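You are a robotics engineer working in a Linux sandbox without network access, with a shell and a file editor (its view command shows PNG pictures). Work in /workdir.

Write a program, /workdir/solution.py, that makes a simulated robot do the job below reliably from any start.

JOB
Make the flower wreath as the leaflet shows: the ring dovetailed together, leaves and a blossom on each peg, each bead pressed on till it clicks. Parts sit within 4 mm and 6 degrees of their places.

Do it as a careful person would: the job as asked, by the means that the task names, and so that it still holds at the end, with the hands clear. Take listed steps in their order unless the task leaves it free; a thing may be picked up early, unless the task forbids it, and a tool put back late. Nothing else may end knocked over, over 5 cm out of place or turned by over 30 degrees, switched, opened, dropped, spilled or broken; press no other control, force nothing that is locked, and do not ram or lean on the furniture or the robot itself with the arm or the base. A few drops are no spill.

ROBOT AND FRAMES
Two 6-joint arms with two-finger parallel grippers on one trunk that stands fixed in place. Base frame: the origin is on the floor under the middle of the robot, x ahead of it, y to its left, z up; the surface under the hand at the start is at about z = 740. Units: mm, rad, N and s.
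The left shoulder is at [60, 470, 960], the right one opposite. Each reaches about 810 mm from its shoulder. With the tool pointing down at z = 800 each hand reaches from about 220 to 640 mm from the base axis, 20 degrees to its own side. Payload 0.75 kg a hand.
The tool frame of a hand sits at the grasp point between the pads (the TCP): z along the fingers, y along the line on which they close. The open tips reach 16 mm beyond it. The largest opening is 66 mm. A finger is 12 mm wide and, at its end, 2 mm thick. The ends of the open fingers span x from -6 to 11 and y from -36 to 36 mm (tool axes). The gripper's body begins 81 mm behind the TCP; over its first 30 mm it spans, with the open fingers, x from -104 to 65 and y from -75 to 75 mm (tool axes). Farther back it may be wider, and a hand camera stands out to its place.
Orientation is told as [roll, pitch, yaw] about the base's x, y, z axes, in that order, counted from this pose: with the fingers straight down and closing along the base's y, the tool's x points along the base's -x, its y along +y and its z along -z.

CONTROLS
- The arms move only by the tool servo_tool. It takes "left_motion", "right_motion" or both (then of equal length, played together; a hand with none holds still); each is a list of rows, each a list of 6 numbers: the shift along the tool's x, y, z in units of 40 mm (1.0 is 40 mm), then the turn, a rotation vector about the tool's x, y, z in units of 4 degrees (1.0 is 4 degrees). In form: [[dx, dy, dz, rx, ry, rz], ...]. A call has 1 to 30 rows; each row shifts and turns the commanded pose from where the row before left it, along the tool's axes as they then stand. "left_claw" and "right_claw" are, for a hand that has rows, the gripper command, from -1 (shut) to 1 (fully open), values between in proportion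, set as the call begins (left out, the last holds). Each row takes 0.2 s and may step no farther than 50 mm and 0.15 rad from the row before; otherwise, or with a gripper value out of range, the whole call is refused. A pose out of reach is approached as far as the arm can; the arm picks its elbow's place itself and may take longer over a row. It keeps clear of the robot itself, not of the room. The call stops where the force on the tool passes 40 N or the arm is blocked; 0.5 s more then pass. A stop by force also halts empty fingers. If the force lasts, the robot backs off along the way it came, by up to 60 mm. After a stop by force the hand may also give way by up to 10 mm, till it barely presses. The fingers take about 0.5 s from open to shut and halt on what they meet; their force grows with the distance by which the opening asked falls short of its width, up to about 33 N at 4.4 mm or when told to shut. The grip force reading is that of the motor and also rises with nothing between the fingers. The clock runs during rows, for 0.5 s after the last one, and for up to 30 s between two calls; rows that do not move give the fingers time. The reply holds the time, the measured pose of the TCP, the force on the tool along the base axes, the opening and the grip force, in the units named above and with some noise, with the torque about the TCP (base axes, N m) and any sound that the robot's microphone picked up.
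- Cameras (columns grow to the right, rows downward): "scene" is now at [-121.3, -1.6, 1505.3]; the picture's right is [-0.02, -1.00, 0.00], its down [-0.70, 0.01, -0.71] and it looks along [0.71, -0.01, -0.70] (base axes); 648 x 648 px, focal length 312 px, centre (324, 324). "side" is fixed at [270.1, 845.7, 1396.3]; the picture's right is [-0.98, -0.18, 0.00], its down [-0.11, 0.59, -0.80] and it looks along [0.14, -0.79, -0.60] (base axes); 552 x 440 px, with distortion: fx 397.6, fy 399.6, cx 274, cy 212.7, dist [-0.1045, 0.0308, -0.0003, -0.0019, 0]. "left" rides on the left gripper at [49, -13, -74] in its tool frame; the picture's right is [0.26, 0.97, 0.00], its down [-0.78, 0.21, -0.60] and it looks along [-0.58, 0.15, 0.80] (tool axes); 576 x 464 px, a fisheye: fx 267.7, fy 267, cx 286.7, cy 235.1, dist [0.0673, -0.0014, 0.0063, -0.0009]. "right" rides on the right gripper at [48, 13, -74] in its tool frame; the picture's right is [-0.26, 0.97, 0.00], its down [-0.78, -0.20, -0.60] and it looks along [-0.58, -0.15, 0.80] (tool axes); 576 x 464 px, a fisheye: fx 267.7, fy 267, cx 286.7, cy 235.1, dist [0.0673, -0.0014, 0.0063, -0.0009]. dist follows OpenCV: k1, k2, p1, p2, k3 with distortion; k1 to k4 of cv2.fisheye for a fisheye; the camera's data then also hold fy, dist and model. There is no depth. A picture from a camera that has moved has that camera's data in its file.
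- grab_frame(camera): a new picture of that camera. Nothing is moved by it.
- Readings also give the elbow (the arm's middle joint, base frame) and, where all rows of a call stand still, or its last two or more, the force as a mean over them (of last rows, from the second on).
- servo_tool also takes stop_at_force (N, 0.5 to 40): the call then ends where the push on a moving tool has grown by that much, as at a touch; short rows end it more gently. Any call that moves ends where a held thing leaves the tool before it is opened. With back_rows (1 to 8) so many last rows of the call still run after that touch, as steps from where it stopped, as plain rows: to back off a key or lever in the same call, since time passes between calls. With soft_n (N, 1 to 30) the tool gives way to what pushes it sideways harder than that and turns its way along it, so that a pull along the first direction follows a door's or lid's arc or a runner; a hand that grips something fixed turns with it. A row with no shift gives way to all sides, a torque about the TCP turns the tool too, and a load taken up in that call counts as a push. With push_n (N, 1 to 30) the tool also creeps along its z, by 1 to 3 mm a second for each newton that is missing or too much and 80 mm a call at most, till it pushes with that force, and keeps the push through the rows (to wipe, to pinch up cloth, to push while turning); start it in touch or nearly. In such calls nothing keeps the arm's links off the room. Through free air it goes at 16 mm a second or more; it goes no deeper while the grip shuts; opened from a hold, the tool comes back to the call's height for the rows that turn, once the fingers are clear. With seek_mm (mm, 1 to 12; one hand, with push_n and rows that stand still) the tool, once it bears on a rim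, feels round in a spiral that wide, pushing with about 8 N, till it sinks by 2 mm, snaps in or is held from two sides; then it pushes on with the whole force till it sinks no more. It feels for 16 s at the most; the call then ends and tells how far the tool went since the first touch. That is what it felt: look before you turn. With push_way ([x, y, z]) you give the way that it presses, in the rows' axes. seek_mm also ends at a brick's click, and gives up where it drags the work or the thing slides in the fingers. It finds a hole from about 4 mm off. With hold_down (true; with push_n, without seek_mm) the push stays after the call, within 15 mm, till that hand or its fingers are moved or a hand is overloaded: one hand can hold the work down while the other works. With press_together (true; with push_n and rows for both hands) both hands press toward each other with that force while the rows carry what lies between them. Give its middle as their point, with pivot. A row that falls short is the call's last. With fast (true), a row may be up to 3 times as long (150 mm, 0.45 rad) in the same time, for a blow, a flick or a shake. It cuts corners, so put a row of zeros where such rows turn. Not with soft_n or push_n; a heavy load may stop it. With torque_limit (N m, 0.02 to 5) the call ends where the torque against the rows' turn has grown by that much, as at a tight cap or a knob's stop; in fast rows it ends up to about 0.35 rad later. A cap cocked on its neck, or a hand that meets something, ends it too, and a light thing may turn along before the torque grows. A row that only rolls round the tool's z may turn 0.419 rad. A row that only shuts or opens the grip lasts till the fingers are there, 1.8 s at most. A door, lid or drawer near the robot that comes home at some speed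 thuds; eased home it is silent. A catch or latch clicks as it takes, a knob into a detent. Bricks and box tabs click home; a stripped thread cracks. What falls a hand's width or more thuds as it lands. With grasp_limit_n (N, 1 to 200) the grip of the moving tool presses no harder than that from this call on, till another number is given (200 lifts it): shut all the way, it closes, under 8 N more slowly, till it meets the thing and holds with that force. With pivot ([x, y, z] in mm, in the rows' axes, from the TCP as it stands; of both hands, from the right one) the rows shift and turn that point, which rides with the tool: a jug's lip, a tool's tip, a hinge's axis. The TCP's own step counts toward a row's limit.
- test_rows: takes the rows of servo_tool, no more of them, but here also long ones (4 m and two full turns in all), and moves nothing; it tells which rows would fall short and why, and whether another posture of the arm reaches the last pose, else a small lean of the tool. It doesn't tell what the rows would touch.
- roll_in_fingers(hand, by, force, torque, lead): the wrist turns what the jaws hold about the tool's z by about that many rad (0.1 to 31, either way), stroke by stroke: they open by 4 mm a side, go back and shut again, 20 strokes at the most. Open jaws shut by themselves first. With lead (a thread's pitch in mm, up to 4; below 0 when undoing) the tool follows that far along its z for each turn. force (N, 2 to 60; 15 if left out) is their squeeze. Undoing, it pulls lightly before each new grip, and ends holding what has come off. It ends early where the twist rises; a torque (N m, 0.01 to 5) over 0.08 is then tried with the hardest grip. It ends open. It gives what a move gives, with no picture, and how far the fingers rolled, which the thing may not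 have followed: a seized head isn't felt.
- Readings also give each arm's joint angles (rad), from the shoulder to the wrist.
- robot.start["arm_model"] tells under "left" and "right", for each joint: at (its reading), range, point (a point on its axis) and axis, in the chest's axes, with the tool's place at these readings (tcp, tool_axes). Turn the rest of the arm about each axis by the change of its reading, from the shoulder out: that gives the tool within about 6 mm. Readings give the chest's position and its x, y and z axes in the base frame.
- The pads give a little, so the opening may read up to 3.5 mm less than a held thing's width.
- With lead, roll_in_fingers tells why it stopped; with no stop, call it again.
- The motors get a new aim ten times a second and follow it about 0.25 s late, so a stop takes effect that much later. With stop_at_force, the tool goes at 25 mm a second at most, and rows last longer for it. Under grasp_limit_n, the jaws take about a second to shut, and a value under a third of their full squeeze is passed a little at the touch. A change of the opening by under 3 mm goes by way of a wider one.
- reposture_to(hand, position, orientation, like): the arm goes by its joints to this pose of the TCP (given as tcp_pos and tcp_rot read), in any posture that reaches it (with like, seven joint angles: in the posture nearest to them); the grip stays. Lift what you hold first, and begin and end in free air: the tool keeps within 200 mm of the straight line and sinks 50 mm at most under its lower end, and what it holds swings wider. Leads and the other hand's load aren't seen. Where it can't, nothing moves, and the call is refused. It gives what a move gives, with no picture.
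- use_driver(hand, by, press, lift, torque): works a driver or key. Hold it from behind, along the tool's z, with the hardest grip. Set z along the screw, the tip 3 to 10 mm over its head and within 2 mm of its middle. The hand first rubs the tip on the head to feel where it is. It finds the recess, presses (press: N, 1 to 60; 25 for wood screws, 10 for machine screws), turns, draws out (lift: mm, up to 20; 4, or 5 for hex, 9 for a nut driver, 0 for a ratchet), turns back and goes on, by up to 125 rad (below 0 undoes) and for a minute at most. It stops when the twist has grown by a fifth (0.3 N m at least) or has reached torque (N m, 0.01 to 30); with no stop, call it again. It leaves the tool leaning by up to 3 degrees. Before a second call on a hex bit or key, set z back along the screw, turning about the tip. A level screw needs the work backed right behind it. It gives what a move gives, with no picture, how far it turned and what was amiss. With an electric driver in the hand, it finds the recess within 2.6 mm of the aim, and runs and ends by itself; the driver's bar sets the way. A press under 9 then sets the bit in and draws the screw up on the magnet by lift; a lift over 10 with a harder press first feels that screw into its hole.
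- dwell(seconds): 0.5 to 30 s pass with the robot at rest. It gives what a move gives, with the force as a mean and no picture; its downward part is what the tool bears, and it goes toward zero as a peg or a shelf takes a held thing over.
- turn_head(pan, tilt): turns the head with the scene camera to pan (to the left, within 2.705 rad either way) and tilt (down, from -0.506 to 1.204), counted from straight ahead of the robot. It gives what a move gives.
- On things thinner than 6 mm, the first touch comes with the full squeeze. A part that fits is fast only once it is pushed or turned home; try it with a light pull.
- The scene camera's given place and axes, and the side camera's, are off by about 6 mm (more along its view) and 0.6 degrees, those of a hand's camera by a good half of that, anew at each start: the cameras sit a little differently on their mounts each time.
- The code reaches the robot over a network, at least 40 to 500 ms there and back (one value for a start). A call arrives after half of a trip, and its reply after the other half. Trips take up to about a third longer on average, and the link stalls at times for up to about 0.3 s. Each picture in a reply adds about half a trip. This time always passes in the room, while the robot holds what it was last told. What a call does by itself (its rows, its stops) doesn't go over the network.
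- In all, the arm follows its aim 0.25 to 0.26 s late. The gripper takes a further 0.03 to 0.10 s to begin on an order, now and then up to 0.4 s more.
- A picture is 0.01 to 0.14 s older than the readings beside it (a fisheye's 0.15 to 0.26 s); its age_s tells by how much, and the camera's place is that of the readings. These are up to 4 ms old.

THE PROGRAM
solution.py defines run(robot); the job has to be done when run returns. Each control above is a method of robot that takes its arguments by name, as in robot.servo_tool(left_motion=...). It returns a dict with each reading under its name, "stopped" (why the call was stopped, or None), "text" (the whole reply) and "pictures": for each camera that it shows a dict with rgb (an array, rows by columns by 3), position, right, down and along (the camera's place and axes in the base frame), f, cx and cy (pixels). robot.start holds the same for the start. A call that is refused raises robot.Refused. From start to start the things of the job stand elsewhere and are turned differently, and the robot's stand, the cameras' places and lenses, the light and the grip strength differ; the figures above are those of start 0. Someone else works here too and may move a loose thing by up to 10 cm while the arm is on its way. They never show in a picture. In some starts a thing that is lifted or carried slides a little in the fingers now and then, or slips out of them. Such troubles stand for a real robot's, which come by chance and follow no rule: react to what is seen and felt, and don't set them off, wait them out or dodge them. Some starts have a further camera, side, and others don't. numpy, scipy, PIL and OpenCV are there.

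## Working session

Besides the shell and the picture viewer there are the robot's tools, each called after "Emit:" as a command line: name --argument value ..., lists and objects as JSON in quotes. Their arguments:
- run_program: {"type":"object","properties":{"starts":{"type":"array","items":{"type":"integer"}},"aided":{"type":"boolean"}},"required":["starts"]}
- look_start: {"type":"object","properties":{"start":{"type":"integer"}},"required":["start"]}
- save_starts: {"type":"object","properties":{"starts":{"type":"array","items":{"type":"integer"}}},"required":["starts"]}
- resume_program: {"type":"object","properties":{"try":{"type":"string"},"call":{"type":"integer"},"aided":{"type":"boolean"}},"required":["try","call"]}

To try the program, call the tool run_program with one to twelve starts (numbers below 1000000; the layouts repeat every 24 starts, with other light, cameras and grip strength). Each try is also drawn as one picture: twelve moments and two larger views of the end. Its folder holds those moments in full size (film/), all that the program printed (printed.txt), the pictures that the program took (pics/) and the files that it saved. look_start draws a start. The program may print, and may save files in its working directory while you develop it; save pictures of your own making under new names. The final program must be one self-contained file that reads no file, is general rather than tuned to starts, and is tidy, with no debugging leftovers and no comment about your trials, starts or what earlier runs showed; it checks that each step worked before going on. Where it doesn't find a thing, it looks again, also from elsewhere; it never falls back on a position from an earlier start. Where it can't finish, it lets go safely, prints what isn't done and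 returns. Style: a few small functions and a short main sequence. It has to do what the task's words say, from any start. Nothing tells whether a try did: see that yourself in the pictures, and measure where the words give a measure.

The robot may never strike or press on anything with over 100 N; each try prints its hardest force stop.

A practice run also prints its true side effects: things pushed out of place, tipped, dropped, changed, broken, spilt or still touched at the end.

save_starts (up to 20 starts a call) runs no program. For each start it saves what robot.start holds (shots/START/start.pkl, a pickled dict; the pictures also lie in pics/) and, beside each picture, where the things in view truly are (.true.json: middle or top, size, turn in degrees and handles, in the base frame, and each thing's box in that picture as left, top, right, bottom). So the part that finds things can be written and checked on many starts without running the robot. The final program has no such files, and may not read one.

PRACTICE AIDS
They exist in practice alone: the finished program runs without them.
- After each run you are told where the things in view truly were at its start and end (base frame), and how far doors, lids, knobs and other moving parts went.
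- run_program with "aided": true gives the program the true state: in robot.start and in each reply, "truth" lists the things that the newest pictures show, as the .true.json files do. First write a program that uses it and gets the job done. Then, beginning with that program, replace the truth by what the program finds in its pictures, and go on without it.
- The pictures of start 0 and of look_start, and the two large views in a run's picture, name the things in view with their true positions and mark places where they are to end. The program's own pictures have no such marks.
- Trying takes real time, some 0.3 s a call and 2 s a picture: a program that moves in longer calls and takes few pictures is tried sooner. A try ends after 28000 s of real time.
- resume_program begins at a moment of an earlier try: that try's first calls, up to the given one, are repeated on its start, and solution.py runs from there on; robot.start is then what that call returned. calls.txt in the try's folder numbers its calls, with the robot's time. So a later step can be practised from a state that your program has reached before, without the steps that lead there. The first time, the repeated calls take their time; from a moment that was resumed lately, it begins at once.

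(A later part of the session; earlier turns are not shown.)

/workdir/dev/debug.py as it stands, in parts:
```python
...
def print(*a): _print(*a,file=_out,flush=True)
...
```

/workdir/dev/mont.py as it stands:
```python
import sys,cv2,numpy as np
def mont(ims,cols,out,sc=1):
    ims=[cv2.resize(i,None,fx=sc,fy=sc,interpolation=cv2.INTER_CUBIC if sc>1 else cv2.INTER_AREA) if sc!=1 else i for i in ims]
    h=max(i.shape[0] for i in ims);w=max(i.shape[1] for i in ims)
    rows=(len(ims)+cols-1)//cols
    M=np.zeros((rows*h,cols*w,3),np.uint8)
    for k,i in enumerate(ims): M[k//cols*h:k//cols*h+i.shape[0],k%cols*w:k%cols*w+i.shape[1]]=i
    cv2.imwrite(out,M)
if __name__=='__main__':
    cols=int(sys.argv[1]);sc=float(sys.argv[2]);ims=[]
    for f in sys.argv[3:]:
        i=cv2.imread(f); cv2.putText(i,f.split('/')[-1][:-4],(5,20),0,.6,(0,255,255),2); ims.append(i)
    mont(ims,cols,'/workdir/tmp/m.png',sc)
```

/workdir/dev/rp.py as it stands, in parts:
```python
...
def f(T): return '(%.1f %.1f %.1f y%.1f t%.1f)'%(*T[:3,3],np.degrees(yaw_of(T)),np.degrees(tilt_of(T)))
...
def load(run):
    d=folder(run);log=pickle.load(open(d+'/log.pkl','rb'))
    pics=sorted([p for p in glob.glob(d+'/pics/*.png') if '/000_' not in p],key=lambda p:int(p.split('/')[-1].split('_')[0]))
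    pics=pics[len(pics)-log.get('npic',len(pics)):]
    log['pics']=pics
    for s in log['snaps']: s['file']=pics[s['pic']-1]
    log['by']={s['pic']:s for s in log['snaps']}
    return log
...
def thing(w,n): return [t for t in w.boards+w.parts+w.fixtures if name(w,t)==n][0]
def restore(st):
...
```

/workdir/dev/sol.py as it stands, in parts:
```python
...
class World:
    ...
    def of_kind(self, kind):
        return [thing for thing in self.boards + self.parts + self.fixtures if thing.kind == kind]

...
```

```bash
cd /workdir && cat dev/debug.py dev/short.py dev/lg.sh dev/rp.py dev/see.py dev/mv.py dev/sub.py dev/build.py
```

```text
import pickle as _pk, time as _time, traceback as _tb, zlib as _zl
np.set_printoptions(precision=1,suppress=True,linewidth=200)
_G=dict(clock=0,pic=0,calls=0,truth=None,snaps=[],moves=[],fits=[],world=None)
_out=open('log.txt','w');_print=print
def print(*a): _print(*a,file=_out,flush=True)
def _say(*a): print('%4.0f'%_G['clock'],*a)
def _f(T): return '(%.1f %.1f %.1f y%.1f t%.1f)'%(*T[:3,3],np.degrees(yaw_of(T)),np.degrees(tilt_of(T)))
def _s(s): return '[%.1f %.1f %.1f|%.1f %.1f %.1f]'%(*s[:3],*np.degrees(s[3:]))
def _name(t):
    w=_G['world'];return t.kind[:2]+str(w.of_kind(t.kind).index(t))
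class _Robot:
    def __init__(s,r): s.r=r;s.start=r.start;s.Refused=r.Refused
    def __getattr__(s,n):
        def call(**k):
            o=getattr(s.r,n)(**k);_G['calls']+=1;_G['clock']=o.get('clock',_G['clock']);_G['truth']=o.get('truth');_G['reply']=o
            if n=='grab_frame': _G['pic']+=1;_G['meta']={a:b for a,b in o['pictures'][k['camera']].items() if a!='rgb'}
            if _G['clock']>_CAP: raise RuntimeError('time cap')
            if o.get('stopped'): _say('STOPPED',o['stopped'])
            for l in o['text'].split('\n'):
                if n!='grab_frame' and not l.startswith(('left_','right_','clock','chest','head pan','left joints allow','right joints allow')): _say('TEXT',l[:150])
            return o
        return call
def _state(w,P=True):
    return dict(P=_zl.compress(np.triu(w.belief.P).tobytes(),1) if P else None,n=len(w.belief.P),things=[(t.kind,t.T.copy(),t.holder.side if t.holder else None,getattr(t,'span',None),g,{k:v for k,v in vars(t).items() if k not in('T','solids','holder','span','views')}) for g in('boards','parts','fixtures') for t in getattr(w,g)],
        cams=[{k:(v.copy() if hasattr(v,'copy') else v) for k,v in vars(a).items() if k not in('robot','belief','held')} for a in [w.head]+w.arms],middle=getattr(w,'middle',None))
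def _wrap(owner,name,after=None,before=None):
    g=globals()
    if not owner and name not in g: return
    f=getattr(owner,name) if owner else g[name]
    def h(*a,**k):
        if before: before(*a,**k)
        r=f(*a,**k)
        if after: after(r,*a,**k)
        return r
    if owner: setattr(owner,name,h)
    else: g[name]=h
def _pre_study(w,cam,view,wanted=()): _G['pre']=_state(w);_G['t']=_time.process_time()
def _post_study(seen,w,cam,view,wanted=()):
    _G['snaps'].append(dict(pic=_G['pic'],meta=_G['meta'],cam=getattr(cam,'side','head'),pre=_G['pre'],post=_state(w,False),wanted=[_name(t) for t in wanted],seen=[_name(t) for t in seen],truth=_G['truth'],call=_G['calls']))
    _say(' look#%d'%_G['pic'],getattr(cam,'side','head')[0],' '.join(sorted(_name(t) for t in seen)),*['MISS '+_name(t) for t in wanted if t not in seen],'%.1fs'%(_time.process_time()-_G['t']))
_wrap(World,'study',_post_study,_pre_study)
_wrap(World,'__init__',lambda r,w,*a:_G.update(world=w))
_wrap(World,'survey',lambda r,w,*a:_say('survey',' '.join('%s%.2f'%(_name(t),getattr(t,'score',9)) for t in w.parts if getattr(t,'score',9)<.55),'mat',_f(w.boards[0].T)))
_wrap(Arm,'find_fingers',lambda r,a,v:_say('fingers',r,_s(step_to(inv(TIPS)@a.given_mount,a.mount))))
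def _pre_follow(a,path,*x,**k): _G['mv']=dict(side=a.side,q0=a.q.copy(),c0=a.command.copy(),trim=a.trim.copy(),goal=path[-1].copy(),n=len(path),t=_G['clock'])
def _post_follow(r,a,*x,**k): _G['moves'].append(dict(_G['mv'],q=a.q.copy(),c=a.command.copy(),force=_G['reply'].get(a.side+'_ft_force'),moment=_G['reply'].get(a.side+'_moment')))
_wrap(Arm,'follow',_post_follow,_pre_follow)
_wrap(Arm,'grip',lambda r,a,o:_say(' grip %.1f -> %.1f'%(o,a.opening)))
_wrap(None,'plan_ring',lambda r,w:_say('ring',_f(r[0]),r[1],'errors',[np.degrees(a.errors[:6]) for a in w.arms]))
_wrap(None,'pick',None,lambda w,m:_say('PICK call',_G['calls'],_name(m.thing),m.arm.side,'cost %.1f w%.0f'%(m.cost,m.width),_f(m.thing.T),'lean %.0f'%np.degrees(np.arcsin((m.thing.T@m.grasp)[2,0])),'at',m.grasp[:3,3],'to',_f(m.goal)))
def _pre_line(*a,**k): _G['c']=_G['calls']
_wrap(None,'line_up',lambda r,a,h,t,p=((0,0,0),),*x,**k:_say(' line_up','n',_G['calls']-_G['c'],'off %.2f %.1f'%offset(a,h,p)),_pre_line)
_wrap(None,'sink',lambda r,a,h,*x,**k:_say(' sink n',_G['calls']-_G['c'],'off %.2f %.1f'%offset(a,h)),_pre_line)
_wrap(None,'advance',None,lambda w,kind,k,b:_say('STEP',kind,k))
def _pre_rec(w,t):
    _say('TROUBLE',t,[l.strip().split(', ')[-1] for l in _tb.format_tb(t.__traceback__) for l in l.split('\n')[:1] if not l.endswith('in h')][1:]);_G['troubles']=_G.get('troubles',0)+1
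    if _G['troubles']>_MAXT: raise RuntimeError('too many troubles')
_MAXT=4
_wrap(None,'recover',None,_pre_rec)
_wrap(None,'engage',lambda *a,**k:(_G.update(eng=None),_say(' ENGAGED')),lambda w,a,seat,entry,tol,p=((0,0,0),),**k:_G.update(eng=(a,seat,p)))
def _post_look(r,w,arm,*x):
    if _G.get('eng') and arm.held:
        a,seat,p=_G['eng'];D=inv(seat())@a.held.pose;_say('   rel',_s(np.r_[(apply(D,p)-p).mean(0),step_to(np.eye(4),D)[3:]]),'j3 %.2f'%a.q[2])
_wrap(World,'look',_post_look)
def _post_go(r,w,arm,goal):
    t=_G['go'];ring=w.ring();c=[(norm(s[:3]),k,s) for k,g in ring.items() if g is not t for sp in spins(t.kind) for S in ([round_ring(pi/3),round_ring(-pi/3)] if t.kind=='segment' else [SEATS[t.kind]]) for s in [step_to(g.T@S@sp,t.T)] if abs(s[5])<pi/len(spins(t.kind))+.01 and norm(s[:3])<20]
    _say('PUT',_name(t),_f(t.T),*['%d%s'%(k,_s(s)) for _,k,s in c])
_wrap(None,'let_go',_post_go,lambda w,a,g:_G.update(go=a.held,eng=None))
def _post_bead(r,w,b,c,v): _say(' bead',_name(b),r,_f(b.T))
_wrap(World,'measure_bead',_post_bead)
def _pre_level(w,t,z,*a):
    if _G['clock']>30: _say(' level',_name(t),'%.1f t%.1f'%(t.at[2]-z,np.degrees(tilt_of(t.T))))
_wrap(World,'level',None,_pre_level)
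_wrap(None,'press_home',lambda r,w,a:_say('PRESSED',r,_f(a.held.pose)),lambda w,a:_say('PRESS call',_G['calls'],_f(a.held.pose)))
_CAP=3000
_run=run
def run(robot):
    try: _run(_Robot(robot))
    except Exception: print(_tb.format_exc()[-900 if 'time cap' not in _tb.format_exc() and 'many troub' not in _tb.format_exc() else -20:])
    _say('END calls',_G['calls'],'pics',_G['pic'],'cpu %.0f'%_time.process_time())
    _pk.dump(dict(snaps=_G['snaps'],moves=_G['moves'],npic=_G['pic']),open('log.pkl','wb'))
_CAP=470
_plan=plan_ring
def plan_ring(w):
    r=_plan(w)
    for b in sorted(w.of_kind('bead'),key=lambda b:-b.at[1]):
        try:
            a=w.arms[0];h=viewpoint(a,b.at,60,yaw_of(a.hand()@DOWN))
            if h is None: _say('no viewpoint',_name(b),_f(b.T));continue
            travel(w,a,h,66)
            if b not in w.look(a,b): find_again(w,b)
        except Trouble as t: _say('TROUBLE',t)
    for b in w.of_kind('bead'):
        for _ in range(4):
            if tipped(b,b.T):
                try: lay_down(w,move_aside(w,b,[]))
                except Trouble as t: recover(w,t)
    return r
def steps_left(w,last):
    wr=w.wreath();k=_G.setdefault('k',1 if int(w.robot.start['left_tcp_pos'][0])%2 else 5)
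    return [s for s in [('bow',0),('segment',k),('leaf',k),('blue',k),('bead',k)] if s not in wr]
#!/bin/bash
# lg.sh RUN START [brief]
f=/workdir/runs/$(printf %03d $1)_start$2/log.txt
if [ -n "$3" ]; then cut -c1-150 $f | grep -v "look#[0-9]* [lrh] [a-z0-9 ]* [0-9.]*s$\|line_up\|sink n\|grip \| rel \|STEP\|ENGAGED"
else cut -c1-150 $f | grep -v "look#[0-9]* [lrh] [a-z0-9 ]* [0-9.]*s$"; fi
"""replay helpers: load(run) ; world(snap,'pre'|'post') -> (world, camera, view)"""
from sol import *
import pickle,glob,zlib,sys,time
np.set_printoptions(precision=2,suppress=True,linewidth=200)
def f(T): return '(%.1f %.1f %.1f y%.1f t%.1f)'%(*T[:3,3],np.degrees(yaw_of(T)),np.degrees(tilt_of(T)))
def s6(s): return '[%.2f %.2f %.2f|%.2f %.2f %.2f]'%(*s[:3],*np.degrees(s[3:]))
def folder(run):
    a,b=run.split('_') if '_' in run else (None,run)
    return sorted(glob.glob('/workdir/runs/%s_start%s'%('%03d'%int(a) if a else '*',b)))[-1]
def load(run):
    d=folder(run);log=pickle.load(open(d+'/log.pkl','rb'))
    pics=sorted([p for p in glob.glob(d+'/pics/*.png') if '/000_' not in p],key=lambda p:int(p.split('/')[-1].split('_')[0]))
    pics=pics[len(pics)-log.get('npic',len(pics)):]
    log['pics']=pics
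    for s in log['snaps']: s['file']=pics[s['pic']-1]
    log['by']={s['pic']:s for s in log['snaps']}
    return log
def name(w,t): return t.kind[:2]+str(w.of_kind(t.kind).index(t))
def thing(w,n): return [t for t in w.boards+w.parts+w.fixtures if name(w,t)==n][0]
def restore(st):
    w=World.__new__(World);w.robot=None;w.closed_ring={};w.belief=Belief();w.boards,w.parts,w.fixtures=[],[],[]
    if st['P']:
        P=np.frombuffer(zlib.decompress(st['P'])).reshape(st['n'],st['n']);w.belief.P=P+np.triu(P,1).T
    cams=[]
    for cls,d in zip((Head,Arm,Arm),st['cams']):
        c=cls.__new__(cls);c.__dict__.update({k:(v.copy() if hasattr(v,'copy') else v) for k,v in d.items()});c.belief=w.belief;c.held=None;cams.append(c);w.belief.nodes.append(c)
    w.head,w.arms=cams[0],cams[1:];w.middle=st['middle']
    for kind,T,holder,span,g,*more in st['things']:
        t=Thing(kind,T.copy());getattr(w,g).append(t)
        if more: t.__dict__.update(more[0])
        if span is not None: t.span=span;w.belief.nodes.append(t)
        if holder: t.holder=w.arms[holder=='right'];t.holder.held=t
    for k,v in st.get('extra',{}).items(): setattr(w,k,{a:thing(w,b) for a,b in v.items()})
    return w
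def world(s,which='pre'):
    w=restore(s[which]);cam={'head':w.head,'left':w.arms[0],'right':w.arms[1]}[s['cam']]
    v=View(dict(s['meta'],rgb=cv2.imread(s['file'])[...,::-1]),cam.eye(),cam.cast)
    if cam is not w.head: cam.hide_hand(v)
    return w,cam,v
def draw(w,v,sc=1,crop=None,plain=False,label=''):
    im=np.uint8(v.rgb[...,::-1]);x0,y0=0,0
    if crop: x0,y0,x1,y1=crop;im=im[y0:y1,x0:x1]
    im=cv2.resize(im,None,fx=sc,fy=sc,interpolation=cv2.INTER_CUBIC)
    for t in [] if plain else w.boards+w.parts+w.fixtures:
        T=t.pose
        if (inv(v.T)@T)[2,3]<0: continue
        for so in t.solids:
            p=so.edges(lambda p:v.pixels(p,T),apply(inv(T),v.T[:3,3]))[0];px=v.pixels(p,T)
            for q,ok in zip(px,v.shows(px)):
                c=((q-(x0,y0)+.5)*sc-.5).round().astype(int)
                if ok and 0<=c[0]<im.shape[1] and 0<=c[1]<im.shape[0]: im[c[1]:c[1]+1+(sc>1.4),c[0]:c[0]+1+(sc>1.4)]=(0,0,255) if so.hue else (255,255,0)
        c=(v.pixels(t.at[None])[0]-(x0,y0))*sc
        if abs(c).max()<3000: cv2.putText(im,name(w,t),(int(c[0])+12,int(c[1])-12),0,.4,(255,255,255),1)
    cv2.putText(im,label,(5,18),0,.6,(0,255,255),2)
    return im
def refilter(log,first,last):
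    """runs the filter anew over snaps first..last (no handling in between)"""
    w=restore(log['by'][first]['pre'])
    for n in range(first,last+1):
        if n not in log['by']: continue
        s=log['by'][n];w0,c0,v=world(s);c=([w.head]+w.arms)[([w0.head]+w0.arms).index(c0)]
        c.mount,c.opening,c.cast=c0.mount,c0.opening,c0.cast;c.note(c.shoulder@chain(c0.q));v.T=c.eye()
        seen=w.study(c,v,[thing(w,a) for a in s['wanted']])
        yield n,w,c,v,seen
"""see.py RUN n n.. [sc=1] [cols=3] [crop=x0,y0,x1,y1] [pre] [plain]; RUN may be given again between numbers"""
from rp import *
from mont import mont
import os
o=dict(a.split('=') for a in sys.argv if '=' in a);ims=[]
for a in sys.argv[1:]:
    if '_' in a: log=load(a.lstrip('_'))
    elif a[0].isdigit():
        lo,hi=(a.split('-')*2)[:2] if '-' not in a else a.split('-')
        for n in range(int(lo),int(hi)+1):
            if n not in log['by']: ims.append(cv2.imread(log['pics'][n-1]));continue
            w,c,v=world(log['by'][n],'pre' if 'pre' in sys.argv else 'post')
            ims.append(draw(w,v,float(o.get('sc',1)),eval(o.get('crop','None')),'plain' in sys.argv,str(n)))
if os.path.exists('/workdir/tmp/m.png'): os.remove('/workdir/tmp/m.png')
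mont(ims,min(len(ims),int(o.get('cols',3))),'/workdir/tmp/m.png')
"""mv.py RUN t0 t1: moves in (radial, tangential, up) mm and joint leads in mrad"""
from rp import *
log=load(sys.argv[1]);t0,t1=map(float,sys.argv[2:4])
def P(q): return (chain(q)@TIPS)[:3,3]
def g(a,n=1): return ' '.join(('%5.1f' if n else '%4.0f')%x for x in a)
for m in log['moves']:
    if t0<=m['t']<=t1:
        R=about('z',-m['q'][0])[:3,:3]
        print('%4.0f n%d want'%(m['t'],m['n']),g(R@(P(m['goal'])-P(m['q0']))),'| miss',g(R@(P(m['q'])-P(m['goal']))),'| dq',g(1e3*(m['goal']-m['q0']),0),'| got',g(1e3*(m['q']-m['q0']),0),'| lead',g(1e3*(m['c']-m['q']),0))
        q=m['q']
print(q,P(q),np.array(friction(q))*1e3)
def sub(f,a,b):
    import glob
    f=glob.glob('/workdir/src/'+f+'*.py')[0] if len(f)==1 else '/workdir/'+f
    s=open(f).read();assert s.count(a)==1,(f,s.count(a),a);open(f,'w').write(s.replace(a,b))
def redef(f,name,new):
    """replaces a def (top level or method) by new text"""
    import glob,ast
    f=glob.glob('/workdir/src/'+f+'*.py')[0];L=open(f).read().split('\n')
    n=[x for x in ast.walk(ast.parse('\n'.join(L))) if isinstance(x,(ast.FunctionDef,ast.ClassDef)) and x.name==name];assert len(n)==1,(name,len(n))
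    a,b=n[0].lineno-1,n[0].end_lineno
    if not new.strip():
        while b<len(L) and not L[b].strip(): b+=1
    L[a:b]=new.strip('\n').split('\n') if new.strip() else [];open(f,'w').write('\n'.join(L).rstrip('\n')+'\n')
import glob,sys
s='\n\n'.join(open(f).read() for f in sorted(glob.glob('/workdir/src/*.py')))
open('/workdir/dev/sol.py','w').write(s)
if len(sys.argv)>1:
    for f in sys.argv[1:]:
        if f!='final': s+='\n\n'+open('/workdir/dev/'+f).read()
    open('/workdir/solution.py','w').write(s)
```

```bash
cd /workdir && for s in 2 5; do echo == $s; dev/lg.sh 17 $s | sed -n '/STEP leaf/,$p' | head -70; done
```

```text
== 2
 392 STEP leaf 1
 392 PICK call 205 le1 right cost 2.4 w44 (445.7 -106.1 759.9 y88.0 t0.1) lean 21 at [-25.6  -0.    1.4] to (365.9 95.0 752.0 y94.3 t0.0)
 416  line_up n 2 off 0.49 2.1
 419  sink n 2 off 1.23 0.1
 420  grip 0.0 -> 42.9
 431  line_up n 2 off 0.27 0.1
 432  sink n 1 off 0.39 0.5
 432    rel [0.5 -1.4 17.4|-0.1 -0.2 0.3] j3 1.02
 432  ENGAGED
 442  line_up n 7 off 0.44 0.5
 444  sink n 2 off 1.61 4.6
 444    rel [1.9 -2.5 5.7|-0.7 -0.8 -0.7] j3 1.01
 448    rel [1.5 -2.5 9.6|-0.4 -0.9 -2.9] j3 1.00
 451  line_up n 2 off 0.67 -1.2
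 452  sink n 1 off 0.66 1.2
 452    rel [0.4 -0.4 2.4|-0.1 -0.3 0.3] j3 0.96
 456  sink n 2 off 0.68 2.9
 456    rel [0.6 -0.7 2.6|0.4 -0.7 0.6] j3 0.95
 458    rel [0.4 -0.8 7.6|0.7 -0.6 0.8] j3 0.95
 465  line_up n 5 off 0.48 1.4
 468  sink n 2 off 0.52 1.2
 468    rel [0.5 -1.1 2.4|0.1 -0.5 0.4] j3 0.96
timeError: time cap

 471 END calls 260 pics 64 cpu 18
== 5
 359 STEP leaf 5
 359 PICK call 207 le3 right cost 3.0 w44 (516.4 -191.9 760.3 y89.2 t0.5) lean 21 at [-25.6  -0.    1.4] to (528.6 -18.8 752.0 y55.6 t0.0)
 370  line_up n 3 off 0.50 1.6
 373  sink n 2 off 0.79 0.1
 374  grip 0.0 -> 42.7
 384  line_up n 2 off 0.76 0.0
 387  sink n 2 off 1.41 -1.3
 387    rel [-2.4 -1.5 15.0|-0.1 -0.0 0.3] j3 1.13
 387  ENGAGED
 395  line_up n 7 off 0.49 -0.2
 396  sink n 1 off 0.41 1.2
 396    rel [0.1 -0.7 1.7|0.1 -0.2 0.4] j3 1.11
 396  ENGAGED
 399  sink n 2 off 3.04 1.3
 401  grip 53.7 -> 53.9
 404 PUT le3 (531.5 -21.9 754.5 y55.5 t0.2) 5[0.3 -0.9 2.8|0.1 -0.1 -0.9]
 404 STEP leaf 5
 404 PICK call 243 le3 right cost 3.7 w20 (531.5 -21.9 754.5 y55.5 t0.2) lean 30 at [ 2.  -0.   1.7] to (530.6 -21.7 752.0 y56.4 t0.0)
 412  line_up n 2 off 0.60 -0.3
 414  sink n 1 off 0.50 -0.0
 415  grip 0.0 -> 19.2
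 425  line_up n 4 off 0.85 1.4
 428  sink n 2 off 0.15 -1.8
 428    rel [-1.2 -0.4 14.9|0.2 0.1 0.2] j3 1.12
 428  ENGAGED
 433  line_up n 4 off 0.51 0.7
 435  sink n 2 off 2.71 4.0
 435    rel [1.4 -2.2 4.7|-0.3 -0.6 -0.2] j3 1.11
 437    rel [0.2 -2.4 9.4|-0.5 -0.4 -0.1] j3 1.11
 440  line_up n 3 off 0.40 0.7
 443  sink n 2 off 1.74 3.3
 443    rel [-0.9 -1.6 3.9|-0.0 -0.5 -0.0] j3 1.12
 445    rel [-0.8 -2.0 7.9|0.1 -0.5 0.1] j3 1.12
 448  line_up n 3 off 0.62 -0.6
 451  sink n 2 off 2.72 2.7
 451    rel [0.2 -1.0 3.3|0.0 -0.7 -0.3] j3 1.11
 453    rel [-0.6 -1.7 9.9|-0.2 -0.7 0.1] j3 1.12
 456  line_up n 3 off 0.42 0.4
 459  sink n 2 off 2.01 3.1
 459    rel [0.7 -1.4 3.8|0.2 -0.7 0.2] j3 1.10
 461    rel [-0.5 -1.8 9.2|0.0 -0.6 0.4] j3 1.11
 466  line_up n 4 off 0.49 0.4
 467  sink n 1 off 0.84 0.9
 467    rel [-0.9 -0.7 1.7|0.1 -0.3 0.3] j3 1.11
 467  ENGAGED
timeError: time cap

 471 END calls 306 pics 69 cpu 15
```

```bash
cd /workdir && grep -n "look#" runs/017_start5/log.txt | sed -n '48,62p'; for s in 0 8 11; do echo == $s; dev/lg.sh 17 $s | sed -n '/STEP leaf/,$p' | grep -v "line_up\|sink" | head -30; done; ls runs/017_start5; cat > dev/a.py <<'E'
from rp import *
for r in ['17_5','17_2','17_8','17_11','17_0']:
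    log=load(r);print(r)
    for s in log['snaps'][-22:]:
        tr=s['truth']
        if not tr: continue
        for t in tr:
            pass
        if r=='17_5' and s is log['snaps'][-1]: print(tr)
E
python3 dev/a.py | cut -c1-1500
```

```text
125: 364  look#49 r bl1 le0 le1 le3 le4 ma0 pi0 pu0 pu1 tr0 0.1s
126: 366  look#50 r le0 le1 le3 le4 pi0 pu1 tr0 0.1s
130: 380  look#51 r bo0 le1 le3 ma0 se0 se2 tr0 0.1s
131: 381  look#52 r bo0 le1 le3 ma0 se0 se2 tr0 0.1s
134: 387  look#53 r bo0 le3 ma0 se0 0.1s
139: 396  look#54 r bo0 le3 ma0 se0 0.1s
144: 404  look#55 r bo0 le1 le3 ma0 se0 se2 tr0 0.1s
148: 407  look#56 r bo0 le3 ma0 se0 se2 0.1s
149: 409  look#57 r bo0 le3 ma0 se0 se2 0.1s
153: 419  look#58 r bo0 le3 le4 ma0 se0 se2 0.1s
154: 420  look#59 r bo0 le3 le4 ma0 se0 se2 0.1s
157: 428  look#60 r bo0 le3 le4 ma0 se0 se2 0.1s
162: 435  look#61 r bo0 le3 le4 ma0 se0 0.1s
164: 437  look#62 r bo0 le3 le4 ma0 se0 0.1s
168: 443  look#63 r bo0 le3 le4 ma0 se0 0.1s
== 0
 391 STEP leaf 1
 391 PICK call 210 le1 left cost 1.7 w20 (403.6 261.8 760.6 y0.5 t0.2) lean 21 at [-1.4  0.   1.4] to (483.6 5.3 752.0 y160.1 t0.0)
 413  grip 0.0 -> 19.4
 433    rel [1.9 0.7 14.8|0.5 0.1 -0.2] j3 1.06
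 433  ENGAGED
 442    rel [-1.0 1.0 3.9|0.1 0.6 -0.4] j3 1.05
 444    rel [0.8 -0.1 6.5|0.0 0.4 -0.4] j3 1.06
 450    rel [0.1 0.9 3.7|0.2 0.6 -0.7] j3 1.05
 454    rel [1.3 1.0 9.8|-0.2 0.4 -1.2] j3 1.07
 461    rel [-0.1 1.3 4.3|0.2 0.5 -0.4] j3 1.05
 463    rel [0.9 0.3 6.9|0.0 0.4 -0.5] j3 1.06
timeError: time cap

 470 END calls 266 pics 58 cpu 18
== 8
 203 STEP leaf 1
 203 PICK call 119 le0 right cost 2.6 w44 (398.8 -293.1 760.2 y94.4 t0.0) lean 30 at [25.   0.   1.7] to (576.3 -66.8 752.0 y-110.8 t0.0)
 216  grip 0.0 -> 43.0
 234    rel [1.3 -1.7 15.2|0.2 0.1 -0.2] j3 1.10
 234  ENGAGED
 240    rel [-0.1 -0.1 3.8|-0.1 2.6 -0.9] j3 1.07
 242    rel [0.0 -1.2 8.3|-0.2 2.3 -1.0] j3 1.08
 248    rel [-0.5 0.2 4.6|0.1 3.6 -0.3] j3 1.06
 249    rel [1.1 -1.2 7.2|-0.3 2.9 -0.3] j3 1.06
 256    rel [-0.8 0.3 5.1|0.2 4.0 -0.0] j3 1.06
 258    rel [0.1 -1.9 9.1|-0.3 3.5 -0.2] j3 1.07
 264    rel [-0.8 -0.7 5.1|-0.2 3.8 0.0] j3 1.04
 266    rel [0.5 -2.0 7.3|-0.5 3.2 -0.2] j3 1.04
 274    rel [-0.8 -0.7 5.3|0.3 3.9 -0.7] j3 1.05
 276    rel [0.0 -1.8 7.6|0.0 3.4 -0.6] j3 1.05
 282    rel [-0.8 0.6 5.4|0.2 4.0 -0.1] j3 1.03
 285    rel [0.4 -1.2 7.9|0.0 3.4 -0.1] j3 1.03
 296    rel [-0.8 0.3 5.6|0.1 3.8 -0.5] j3 1.03
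 299    rel [0.7 -1.2 7.1|-0.1 3.2 -0.4] j3 1.03
 305    rel [-0.9 -0.2 5.7|0.4 4.0 -0.4] j3 1.03
 308    rel [0.6 -1.4 9.2|0.1 3.6 -0.8] j3 1.04
 315    rel [-0.8 1.0 5.8|-0.0 3.9 -0.1] j3 1.01
 317    rel [1.1 -1.1 9.6|-0.4 3.4 -0.2] j3 1.02
 321    rel [-0.7 -0.5 5.7|0.0 4.0 -1.2] j3 1.01
 324    rel [0.3 -2.2 8.4|-0.4 3.5 -1.7] j3 1.02
 324 TROUBLE the leaf does not go in ['in advance', 'in thread', 'in engage']
 344    rel [16.3 -96.7 50.9|-0.1 0.2 -75.6] j3 1.28
 352  grip 53.8 -> 53.8
 354  level le0 1.9 t0.5
 354 PUT le0 (480.1 -44.9 743.5 y-179.9 t0.0)
== 11
 416 STEP leaf 5
 416 PICK call 258 le4 right cost 3.1 w44 (599.7 -223.0 759.8 y91.4 t0.0) lean 21 at [-25.6  -0.    1.4] to (536.9 -52.3 752.0 y56.7 t0.0)
 426  grip 0.0 -> 43.1
 438    rel [1.9 -2.3 16.6|-0.2 -0.1 -0.4] j3 1.15
 438  ENGAGED
 446    rel [0.7 -0.9 4.3|0.1 -1.2 -0.3] j3 1.15
 448    rel [0.6 -0.7 9.1|0.2 -0.8 -0.3] j3 1.14
 452    rel [1.2 -1.1 4.9|-0.3 -2.5 -0.3] j3 1.14
 453    rel [0.5 -1.0 8.1|-0.1 -2.1 -0.1] j3 1.13
 460    rel [0.2 -0.9 3.4|-0.3 -2.4 0.1] j3 1.11
 462    rel [2.0 -1.4 10.4|-0.3 -2.1 -0.0] j3 1.09
 467    rel [0.6 -0.3 4.6|-0.7 -2.9 -1.1] j3 1.11
 469    rel [0.4 -1.8 8.8|-0.5 -2.5 -1.1] j3 1.10
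timeError: time cap

 471 END calls 310 pics 77 cpu 16
calls.txt
film
film.png
log.pkl
log.txt
pics
printed.txt
solution.py
17_5
[{'name': 'bow segment', 'centre': [537.0, 78.0, 756.0], 'size': [120.0, 70.0, 26.0], 'yaw': -63.0, 'tilt': 0, 'foot_top_z': [743.0, 769.0]}, {'name': 'ring segment', 'centre': [551.0, 256.0, 765.0], 'size': [120.0, 52.0, 30.0], 'yaw': -89.0, 'tilt': 0, 'foot_top_z': [750.0, 780.0]}, {'name': 'leaf spray', 'centre': [593.0, -181.0, 762.0], 'size': [94.0, 44.0, 4.0], 'yaw': -86.0, 'tilt': 0, 'foot_top_z': [760.0, 764.0]}, {'name': 'felt blossom', 'centre': [537.0, -380.0, 763.0], 'size': [53.0, 52.0, 6.0], 'yaw': -63.0, 'tilt': 0, 'foot_top_z': [760.0, 766.0]}, {'name': 'ring segment', 'centre': [552.0, 561.0, 755.0], 'size': [120.0, 52.0, 30.0], 'yaw': -172.0, 'tilt': 0, 'foot_top_z': [740.0, 770.0]}, {'name': 'leaf spray', 'centre': [528.0, -19.0, 755.0], 'size': [94.0, 44.0, 4.0], 'yaw': -122.0, 'tilt': 0, 'foot_top_z': [753.0, 757.0]}, {'name': 'felt blossom', 'centre': [587.0, -296.0, 763.0], 'size': [53.0, 52.0, 6.0], 'yaw': -40.0, 'tilt': 0, 'foot_top_z': [760.0, 766.0]}, {'name': 'ring segment', 'centre': [558.0, 382.0, 765.0], 'size': [120.0, 52.0, 30.0], 'yaw': -179.0, 'tilt': 0, 'foot_top_z': [750.0, 780.0]}, {'name': 'leaf spray', 'centre': [434.0, -191.0, 762.0], 'size': [94.0, 44.0, 4.0], 'yaw': -86.0, 'tilt': 0, 'foot_top_z': [760.0, 764.0]}, {'name': 'felt blossom', 'centre': [481.0, -302.0, 763.0], 'size': [53.0, 52.0, 6.0], 'yaw': -17.0, 'tilt': 0, 'foot_top_z': [760.0, 766.0]}, {'name': 'ring segment', 'centre': [418.0, 195.0, 763.0], 'size': [120.0, 52.0, 3
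17_2
17_8
17_11
17_0
```

```bash
cd /workdir && cat > dev/a.py <<'E'
from rp import *
for r,n,first in [('17_5','le3',51),('17_2','le1',57),('17_8','le0',30)]:
    log=load(r);print(r)
    for s in log['snaps']:
        tr=s['truth']
        if not tr or s['pic']<first or n not in s['wanted']: continue
        w=restore(s['post']);t=thing(w,n)
        L=min((x for x in tr if x['name']=='leaf spray'),key=lambda x:norm(np.array(x['centre'])-t.at))
        S=min((x for x in tr if x['name']=='ring segment'),key=lambda x:norm(np.array(x['centre'])-t.at))
        sg=min(w.of_kind('segment'),key=lambda g:norm(g.at-t.at))
        print(s['pic'],bool(t.holder),f(t.pose),L['centre'],L['yaw'],L['tilt'],L['foot_top_z'],'| seg',f(sg.T),S['centre'],S['yaw'],S['foot_top_z'])
E
python3 dev/a.py | cut -c1-200|head -60; python3 dev/see.py 17_5 54-57 cols=2 sc=2 crop=130,100,450,380 plain
```

```text
17_5
51 True (529.4 -21.0 802.7 y63.0 t1.6) [524.0, -12.0, 804.0] -116.0 2 [800.0, 807.0] | seg (529.7 -20.4 742.7 y-34.3 t0.0) [519.0, -12.0, 758.0] -123.0 [743.0, 773.0]
52 True (530.6 -21.8 781.6 y55.7 t0.1) [525.0, -14.0, 783.0] -124.0 0 [780.0, 785.0] | seg (529.7 -20.4 742.7 y-34.2 t0.0) [519.0, -12.0, 758.0] -123.0 [743.0, 773.0]
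53 True (529.4 -23.8 767.0 y56.0 t0.1) [524.0, -16.0, 768.0] -123.0 0 [766.0, 771.0] | seg (529.5 -21.0 742.7 y-34.3 t0.0) [519.0, -13.0, 758.0] -124.0 [743.0, 773.0]
54 True (530.2 -22.2 753.7 y55.9 t0.2) [525.0, -14.0, 755.0] -123.0 0 [753.0, 757.0] | seg (529.6 -21.9 742.7 y-34.5 t0.0) [519.0, -14.0, 758.0] -124.0 [743.0, 773.0]
55 False (531.5 -21.9 754.5 y55.5 t0.2) [526.0, -14.0, 755.0] -124.0 0 [753.0, 757.0] | seg (530.6 -21.7 742.7 y-33.6 t0.1) [520.0, -13.0, 758.0] -123.0 [743.0, 773.0]
56 False (531.6 -21.9 754.6 y55.5 t0.3) [526.0, -14.0, 755.0] -124.0 0 [753.0, 757.0] | seg (530.6 -21.7 742.6 y-33.5 t0.1) [520.0, -13.0, 758.0] -123.0 [743.0, 773.0]
57 False (531.6 -21.8 754.5 y55.5 t0.3) [526.0, -14.0, 755.0] -124.0 0 [753.0, 757.0] | seg (530.6 -21.7 742.7 y-33.5 t0.1) [520.0, -13.0, 758.0] -123.0 [743.0, 773.0]
58 True (530.6 -21.6 793.7 y57.8 t0.5) [526.0, -15.0, 795.0] -122.0 1 [792.0, 798.0] | seg (530.4 -22.3 742.6 y-33.6 t0.1) [520.0, -16.0, 758.0] -123.0 [743.0, 773.0]
59 True (530.4 -23.1 781.3 y56.8 t0.1) [525.0, -17.0, 783.0] -123.0 0 [780.0, 785.0] | seg (530.4 -22.6 742.6 y-33.6 t0.1) [520.0, -16.0, 758.0] -123.0 [743.0, 773.0]
60 True (530.2 -24.2 766.9 y56.5 t0.2) [525.0, -18.0, 768.0] -123.0 0 [766.0, 771.0] | seg (530.5 -23.0 742.6 y-33.7 t0.1) [520.0, -16.0, 758.0] -123.0 [743.0, 773.0]
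61 True (534.1 -23.0 756.7 y56.4 t0.7) [529.0, -17.0, 758.0] -123.0 1 [756.0, 761.0] | seg (531.5 -23.0 742.6 y-33.3 t0.1) [521.0, -16.0, 758.0] -123.0 [743.0, 773.0]
62 True (533.8 -24.4 761.4 y56.7 t0.7) [529.0, -18.0, 763.0] -123.0 1 [760.0, 765.0] | seg (531.6 -23.2 742.6 y-33.2 t0.1) [521.0, -16.0, 758.0] -122.0 [743.0, 773.0]
63 True (532.7 -24.9 755.9 y57.0 t0.5) [528.0, -18.0, 757.0] -122.0 0 [755.0, 760.0] | seg (531.8 -23.3 742.6 y-33.0 t0.1) [522.0, -16.0, 758.0] -122.0 [743.0, 773.0]
64 True (532.9 -25.2 759.9 y57.2 t0.5) [528.0, -19.0, 761.0] -122.0 0 [759.0, 764.0] | seg (531.6 -23.4 742.6 y-32.9 t0.1) [521.0, -17.0, 758.0] -122.0 [743.0, 773.0]
65 True (533.3 -24.0 755.3 y57.1 t0.7) [528.0, -18.0, 757.0] -122.0 1 [754.0, 759.0] | seg (532.3 -23.6 742.7 y-32.6 t0.1) [522.0, -17.0, 758.0] -122.0 [743.0, 773.0]
66 True (532.8 -25.6 761.9 y57.4 t0.7) [528.0, -19.0, 763.0] -122.0 1 [761.0, 766.0] | seg (531.7 -24.1 742.7 y-32.7 t0.1) [521.0, -18.0, 758.0] -122.0 [743.0, 773.0]
67 True (534.1 -24.1 755.8 y57.6 t0.7) [529.0, -18.0, 757.0] -122.0 1 [755.0, 760.0] | seg (532.5 -23.9 742.7 y-32.6 t0.1) [522.0, -17.0, 758.0] -122.0 [743.0, 773.0]
68 True (533.7 -25.3 761.2 y57.8 t0.6) [529.0, -19.0, 763.0] -122.0 0 [760.0, 765.0] | seg (532.5 -23.9 742.7 y-32.6 t0.1) [523.0, -17.0, 758.0] -122.0 [743.0, 773.0]
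69 True (532.1 -25.7 753.7 y57.6 t0.3) [528.0, -19.0, 755.0] -122.0 0 [753.0, 757.0] | seg (532.0 -24.6 742.7 y-32.7 t0.1) [522.0, -18.0, 758.0] -122.0 [743.0, 773.0]
17_2
57 True (367.5 95.2 779.9 y94.1 t0.4) [360.0, 93.0, 781.0] -86.0 0 [778.0, 783.0] | seg (367.2 95.6 742.9 y-175.9 t0.0) [365.0, 96.0, 758.0] 94.0 [743.0, 773.0]
58 True (368.5 96.5 769.4 y94.3 t0.2) [361.0, 94.0, 770.0] -86.0 0 [768.0, 772.0] | seg (367.1 96.0 743.0 y-175.9 t0.0) [365.0, 96.0, 758.0] 94.0 [743.0, 773.0]
59 True (370.2 98.8 757.7 y94.1 t1.0) [363.0, 96.0, 759.0] -86.0 1 [756.0, 761.0] | seg (367.9 96.7 743.0 y-175.2 t0.1) [365.0, 97.0, 758.0] 95.0 [743.0, 773.0]
60 True (371.5 97.6 761.6 y94.0 t1.0) [365.0, 95.0, 763.0] -86.0 1 [760.0, 766.0] | seg (369.2 95.8 743.2 y-173.1 t0.6) [367.0, 96.0, 758.0] 97.0 [743.0, 773.0]
61 True (369.8 96.4 754.4 y97.0 t0.3) [363.0, 94.0, 755.0] -83.0 0 [753.0, 757.0] | seg (369.5 95.9 743.1 y-173.3 t0.5) [368.0, 97.0, 758.0] 96.0 [743.0, 773.0]
62 True (370.1 96.9 754.6 y97.1 t0.8) [364.0, 95.0, 756.0] -83.0 1 [753.0, 758.0] | seg (369.5 96.2 743.2 y-173.4 t0.5) [368.0, 98.0, 758.0] 96.0 [743.0, 774.0]
63 True (370.3 96.7 759.6 y97.2 t0.9) [364.0, 95.0, 761.0] -83.0 1 [758.0, 763.0] | seg (369.5 96.2 743.2 y-173.6 t0.6) [368.0, 98.0, 758.0] 96.0 [743.0, 773.0]
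64 True (370.7 97.0 754.4 y96.8 t0.5) [365.0, 96.0, 755.0] -84.0 0 [753.0, 758.0] | seg (369.7 96.4 743.1 y-173.6 t0.5) [369.0, 98.0, 758.0] 96.0 [743.0, 773.0]
17_8
33 False (402.3 -292.1 760.0 y94.7 t0.0) [406.0, -295.0, 762.0] -86.0 0 [760.0, 764.0] | seg (578.9 -64.6 742.7 y-20.7 t0.0) [578.0, -68.0, 758.0] -111.0 [743.0, 773.0]
34 False (402.8 -291.6 760.0 y94.7 t0.0) [406.0, -295.0, 762.0] -86.0 0 [760.0, 764.0] | seg (579.3 -64.0 742.7 y-20.7 t0.0) [578.0, -68.0, 758.0] -111.0 [743.0, 773.0]
35 True (579.8 -64.8 803.0 y-111.0 t0.5) [583.0, -67.0, 803.0] 69.0 1 [801.0, 806.0] | seg (579.4 -64.0 742.6 y-20.6 t0.0) [578.0, -68.0, 758.0] -111.0 [743.0, 773.0]
36 True (577.8 -64.2 779.2 y-110.6 t0.3) [581.0, -67.0, 780.0] 69.0 0 [778.0, 782.0] | seg (579.4 -64.1 742.6 y-20.5 t0.0) [578.0, -68.0, 758.0] -111.0 [743.0, 773.0]
37 True (577.5 -64.6 767.2 y-110.6 t0.2) [581.0, -67.0, 768.0] 69.0 0 [766.0, 770.0] | seg (579.5 -64.0 742.7 y-20.4 t0.0) [578.0, -68.0, 758.0] -111.0 [743.0, 773.0]
38 True (579.5 -62.6 755.8 y-110.4 t2.6) [583.0, -65.0, 757.0] 69.0 3 [753.0, 762.0] | seg (579.5 -62.7 742.7 y-19.5 t0.0) [578.0, -66.0, 758.0] -110.0 [743.0, 773.0]
39 True (577.8 -62.0 760.3 y-110.4 t2.3) [581.0, -65.0, 762.0] 69.0 2 [758.0, 766.0] | seg (579.0 -62.4 742.8 y-19.4 t0.1) [577.0, -67.0, 758.0] -110.0 [743.0, 773.0]
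40 True (579.3 -61.4 756.6 y-109.4 t3.6) [583.0, -65.0, 758.0] 70.0 4 [753.0, 763.0] | seg (578.9 -61.8 742.8 y-19.1 t0.1) [577.0, -66.0, 758.0] -109.0 [743.0, 773.0]
41 True (577.5 -62.6 759.2 y-109.4 t3.0) [581.0, -66.0, 760.0] 70.0 3 [756.0, 765.0] | seg (579.0 -61.9 742.9 y-19.0 t0.1) [577.0, -66.0, 758.0] -109.0 [743.0, 773.0]
42 True (579.6 -60.9 757.1 y-108.9 t4.0) [583.0, -64.0, 758.0] 71.0 4 [753.0, 764.0] | seg (579.0 -61.6 742.9 y-18.8 t0.1) [577.0, -66.0, 758.0] -109.0 [743.0, 773.0]
43 True (577.0 -61.0 761.1 y-108.9 t3.5) [580.0, -64.0, 762.0] 71.0 4 [757.0, 767.0] | seg (578.9 -61.5 743.0 y-18.7 t0.1) [577.0, -65.0, 758.0] -109.0 [743.0, 773.0]
44 True (579.3 -59.3 757.1 y-108.5 t3.8) [583.0, -62.0, 758.0] 71.0 4 [753.0, 763.0] | seg (579.8 -60.3 743.0 y-18.6 t0.1) [578.0, -64.0, 758.0] -109.0 [743.0, 773.0]
45 True (577.5 -60.0 759.3 y-108.6 t3.3) [581.0, -63.0, 760.0] 71.0 3 [755.0, 765.0] | seg (579.5 -60.1 743.0 y-18.5 t0.1) [578.0, -64.0, 758.0] -109.0 [743.0, 773.0]
46 True (578.0 -58.7 757.3 y-108.2 t3.9) [581.0, -61.0, 758.0] 72.0 4 [753.0, 764.0] | seg (578.4 -59.6 743.0 y-17.5 t0.1) [577.0, -64.0, 758.0] -107.0 [743.0, 773.0]
47 True (575.9 -58.8 759.6 y-108.0 t3.4) [580.0, -62.0, 760.0] 72.0 4 [755.0, 765.0] | seg (577.6 -59.3 743.1 y-17.4 t0.1) [576.0, -64.0, 758.0] -108.0 [743.0, 773.0]
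48 True (579.2 -57.8 757.4 y-107.4 t4.0) [583.0, -61.0, 758.0] 72.0 4 [753.0, 764.0] | seg (578.4 -58.4 743.1 y-17.3 t0.1) [577.0, -63.0, 758.0] -107.0 [743.0, 773.0]
49 True (577.0 -58.6 759.9 y-107.4 t3.4) [581.0, -62.0, 761.0] 72.0 3 [756.0, 766.0] | seg (578.3 -58.5 743.1 y-17.3 t0.1) [577.0, -63.0, 758.0] -107.0 [743.0, 773.0]
50 True (578.1 -56.9 757.6 y-107.2 t3.8) [582.0, -60.0, 758.0] 73.0 4 [753.0, 764.0] | seg (577.6 -57.7 743.2 y-16.7 t0.1) [576.0, -62.0, 758.0] -107.0 [743.0, 773.0]
51 True (576.0 -57.9 759.1 y-107.0 t3.2) [580.0, -61.0, 760.0] 73.0 3 [755.0, 765.0] | seg (577.3 -57.6 743.2 y-16.6 t0.1) [576.0, -62.0, 758.0] -107.0 [743.0, 773.0]
52 True (577.1 -56.4 757.7 y-106.8 t4.0) [581.0, -60.0, 758.0] 73.0 4 [753.0, 764.0] | seg (577.0 -57.4 743.2 y-16.4 t0.1) [576.0, -62.0, 758.0] -107.0 [743.0, 773.0]
53 True (575.1 -57.4 761.2 y-107.0 t3.6) [579.0, -61.0, 762.0] 73.0 4 [757.0, 767.0] | seg (576.6 -57.3 743.2 y-16.2 t0.1) [575.0, -62.0, 758.0] -106.0 [743.0, 773.0]
54 True (577.6 -56.6 757.8 y-106.1 t3.9) [582.0, -60.0, 758.0] 74.0 4 [753.0, 764.0] | seg (576.4 -57.1 743.2 y-16.0 t0.2) [575.0, -62.0, 758.0] -106.0 [743.0, 773.0]
55 True (575.0 -57.8 761.6 y-106.2 t3.4) [579.0, -61.0, 762.0] 74.0 4 [757.0, 767.0] | seg (576.4 -57.1 743.3 y-16.0 t0.2) [575.0, -62.0, 758.0] -106.0 [743.0, 773.0]
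56 True (576.6 -54.2 757.7 y-106.2 t4.0) [581.0, -58.0, 758.0] 74.0 4 [753.0, 764.0] | seg (576.9 -55.0 743.3 y-15.0 t0.2) [576.0, -60.0, 758.0] -105.0 [743.0, 773.0]
57 True (574.1 -54.2 760.4 y-106.4 t3.5) [578.0, -58.0, 761.0] 73.0 4 [756.0, 766.0] | seg (576.3 -54.5 743.3 y-14.6 t0.2) [575.0, -60.0, 758.0] -104.0 [743.0, 773.0]
58 True (478.5 -45.5 802.9 y180.0 t0.2) [484.0, -49.0, 804.0] 0.0 0 [801.0, 806.0] | seg (440.6 21.9 742.9 y85.2 t0.2) [448.0, 12.0, 758.0] -5.0 [743.0, 773.0]
59 False (479.9 -45.1 744.9 y-179.9 t0.5) [485.0, -49.0, 745.0] 0.0 0 [743.0, 747.0] | seg (440.7 21.9 743.0 y85.2 t0.2) [448.0, 12.0, 758.0] -5.0 [743.0, 773.0]
70 False (479.7 -44.7 743.2 y-179.9 t0.1) [485.0, -49.0, 745.0] 0.0 0 [743.0, 747.0] | seg (440.1 22.3 742.9 y85.2 t0.1) [448.0, 12.0, 758.0] -5.0 [743.0, 773.0]
71 False (479.7 -44.7 743.3 y-179.9 t0.1) [485.0, -49.0, 745.0] 0.0 0 [743.0, 747.0] | seg (440.1 22.3 743.0 y85.2 t0.1) [448.0, 12.0, 758.0] -5.0 [743.0, 773.0]
72 True (576.4 -59.0 811.0 y-110.8 t3.9) [581.0, -63.0, 813.0] 68.0 1 [810.0, 815.0] | seg (574.1 -63.5 742.6 y-18.4 t0.0) [573.0, -70.0, 758.0] -109.0 [743.0, 773.0]
```

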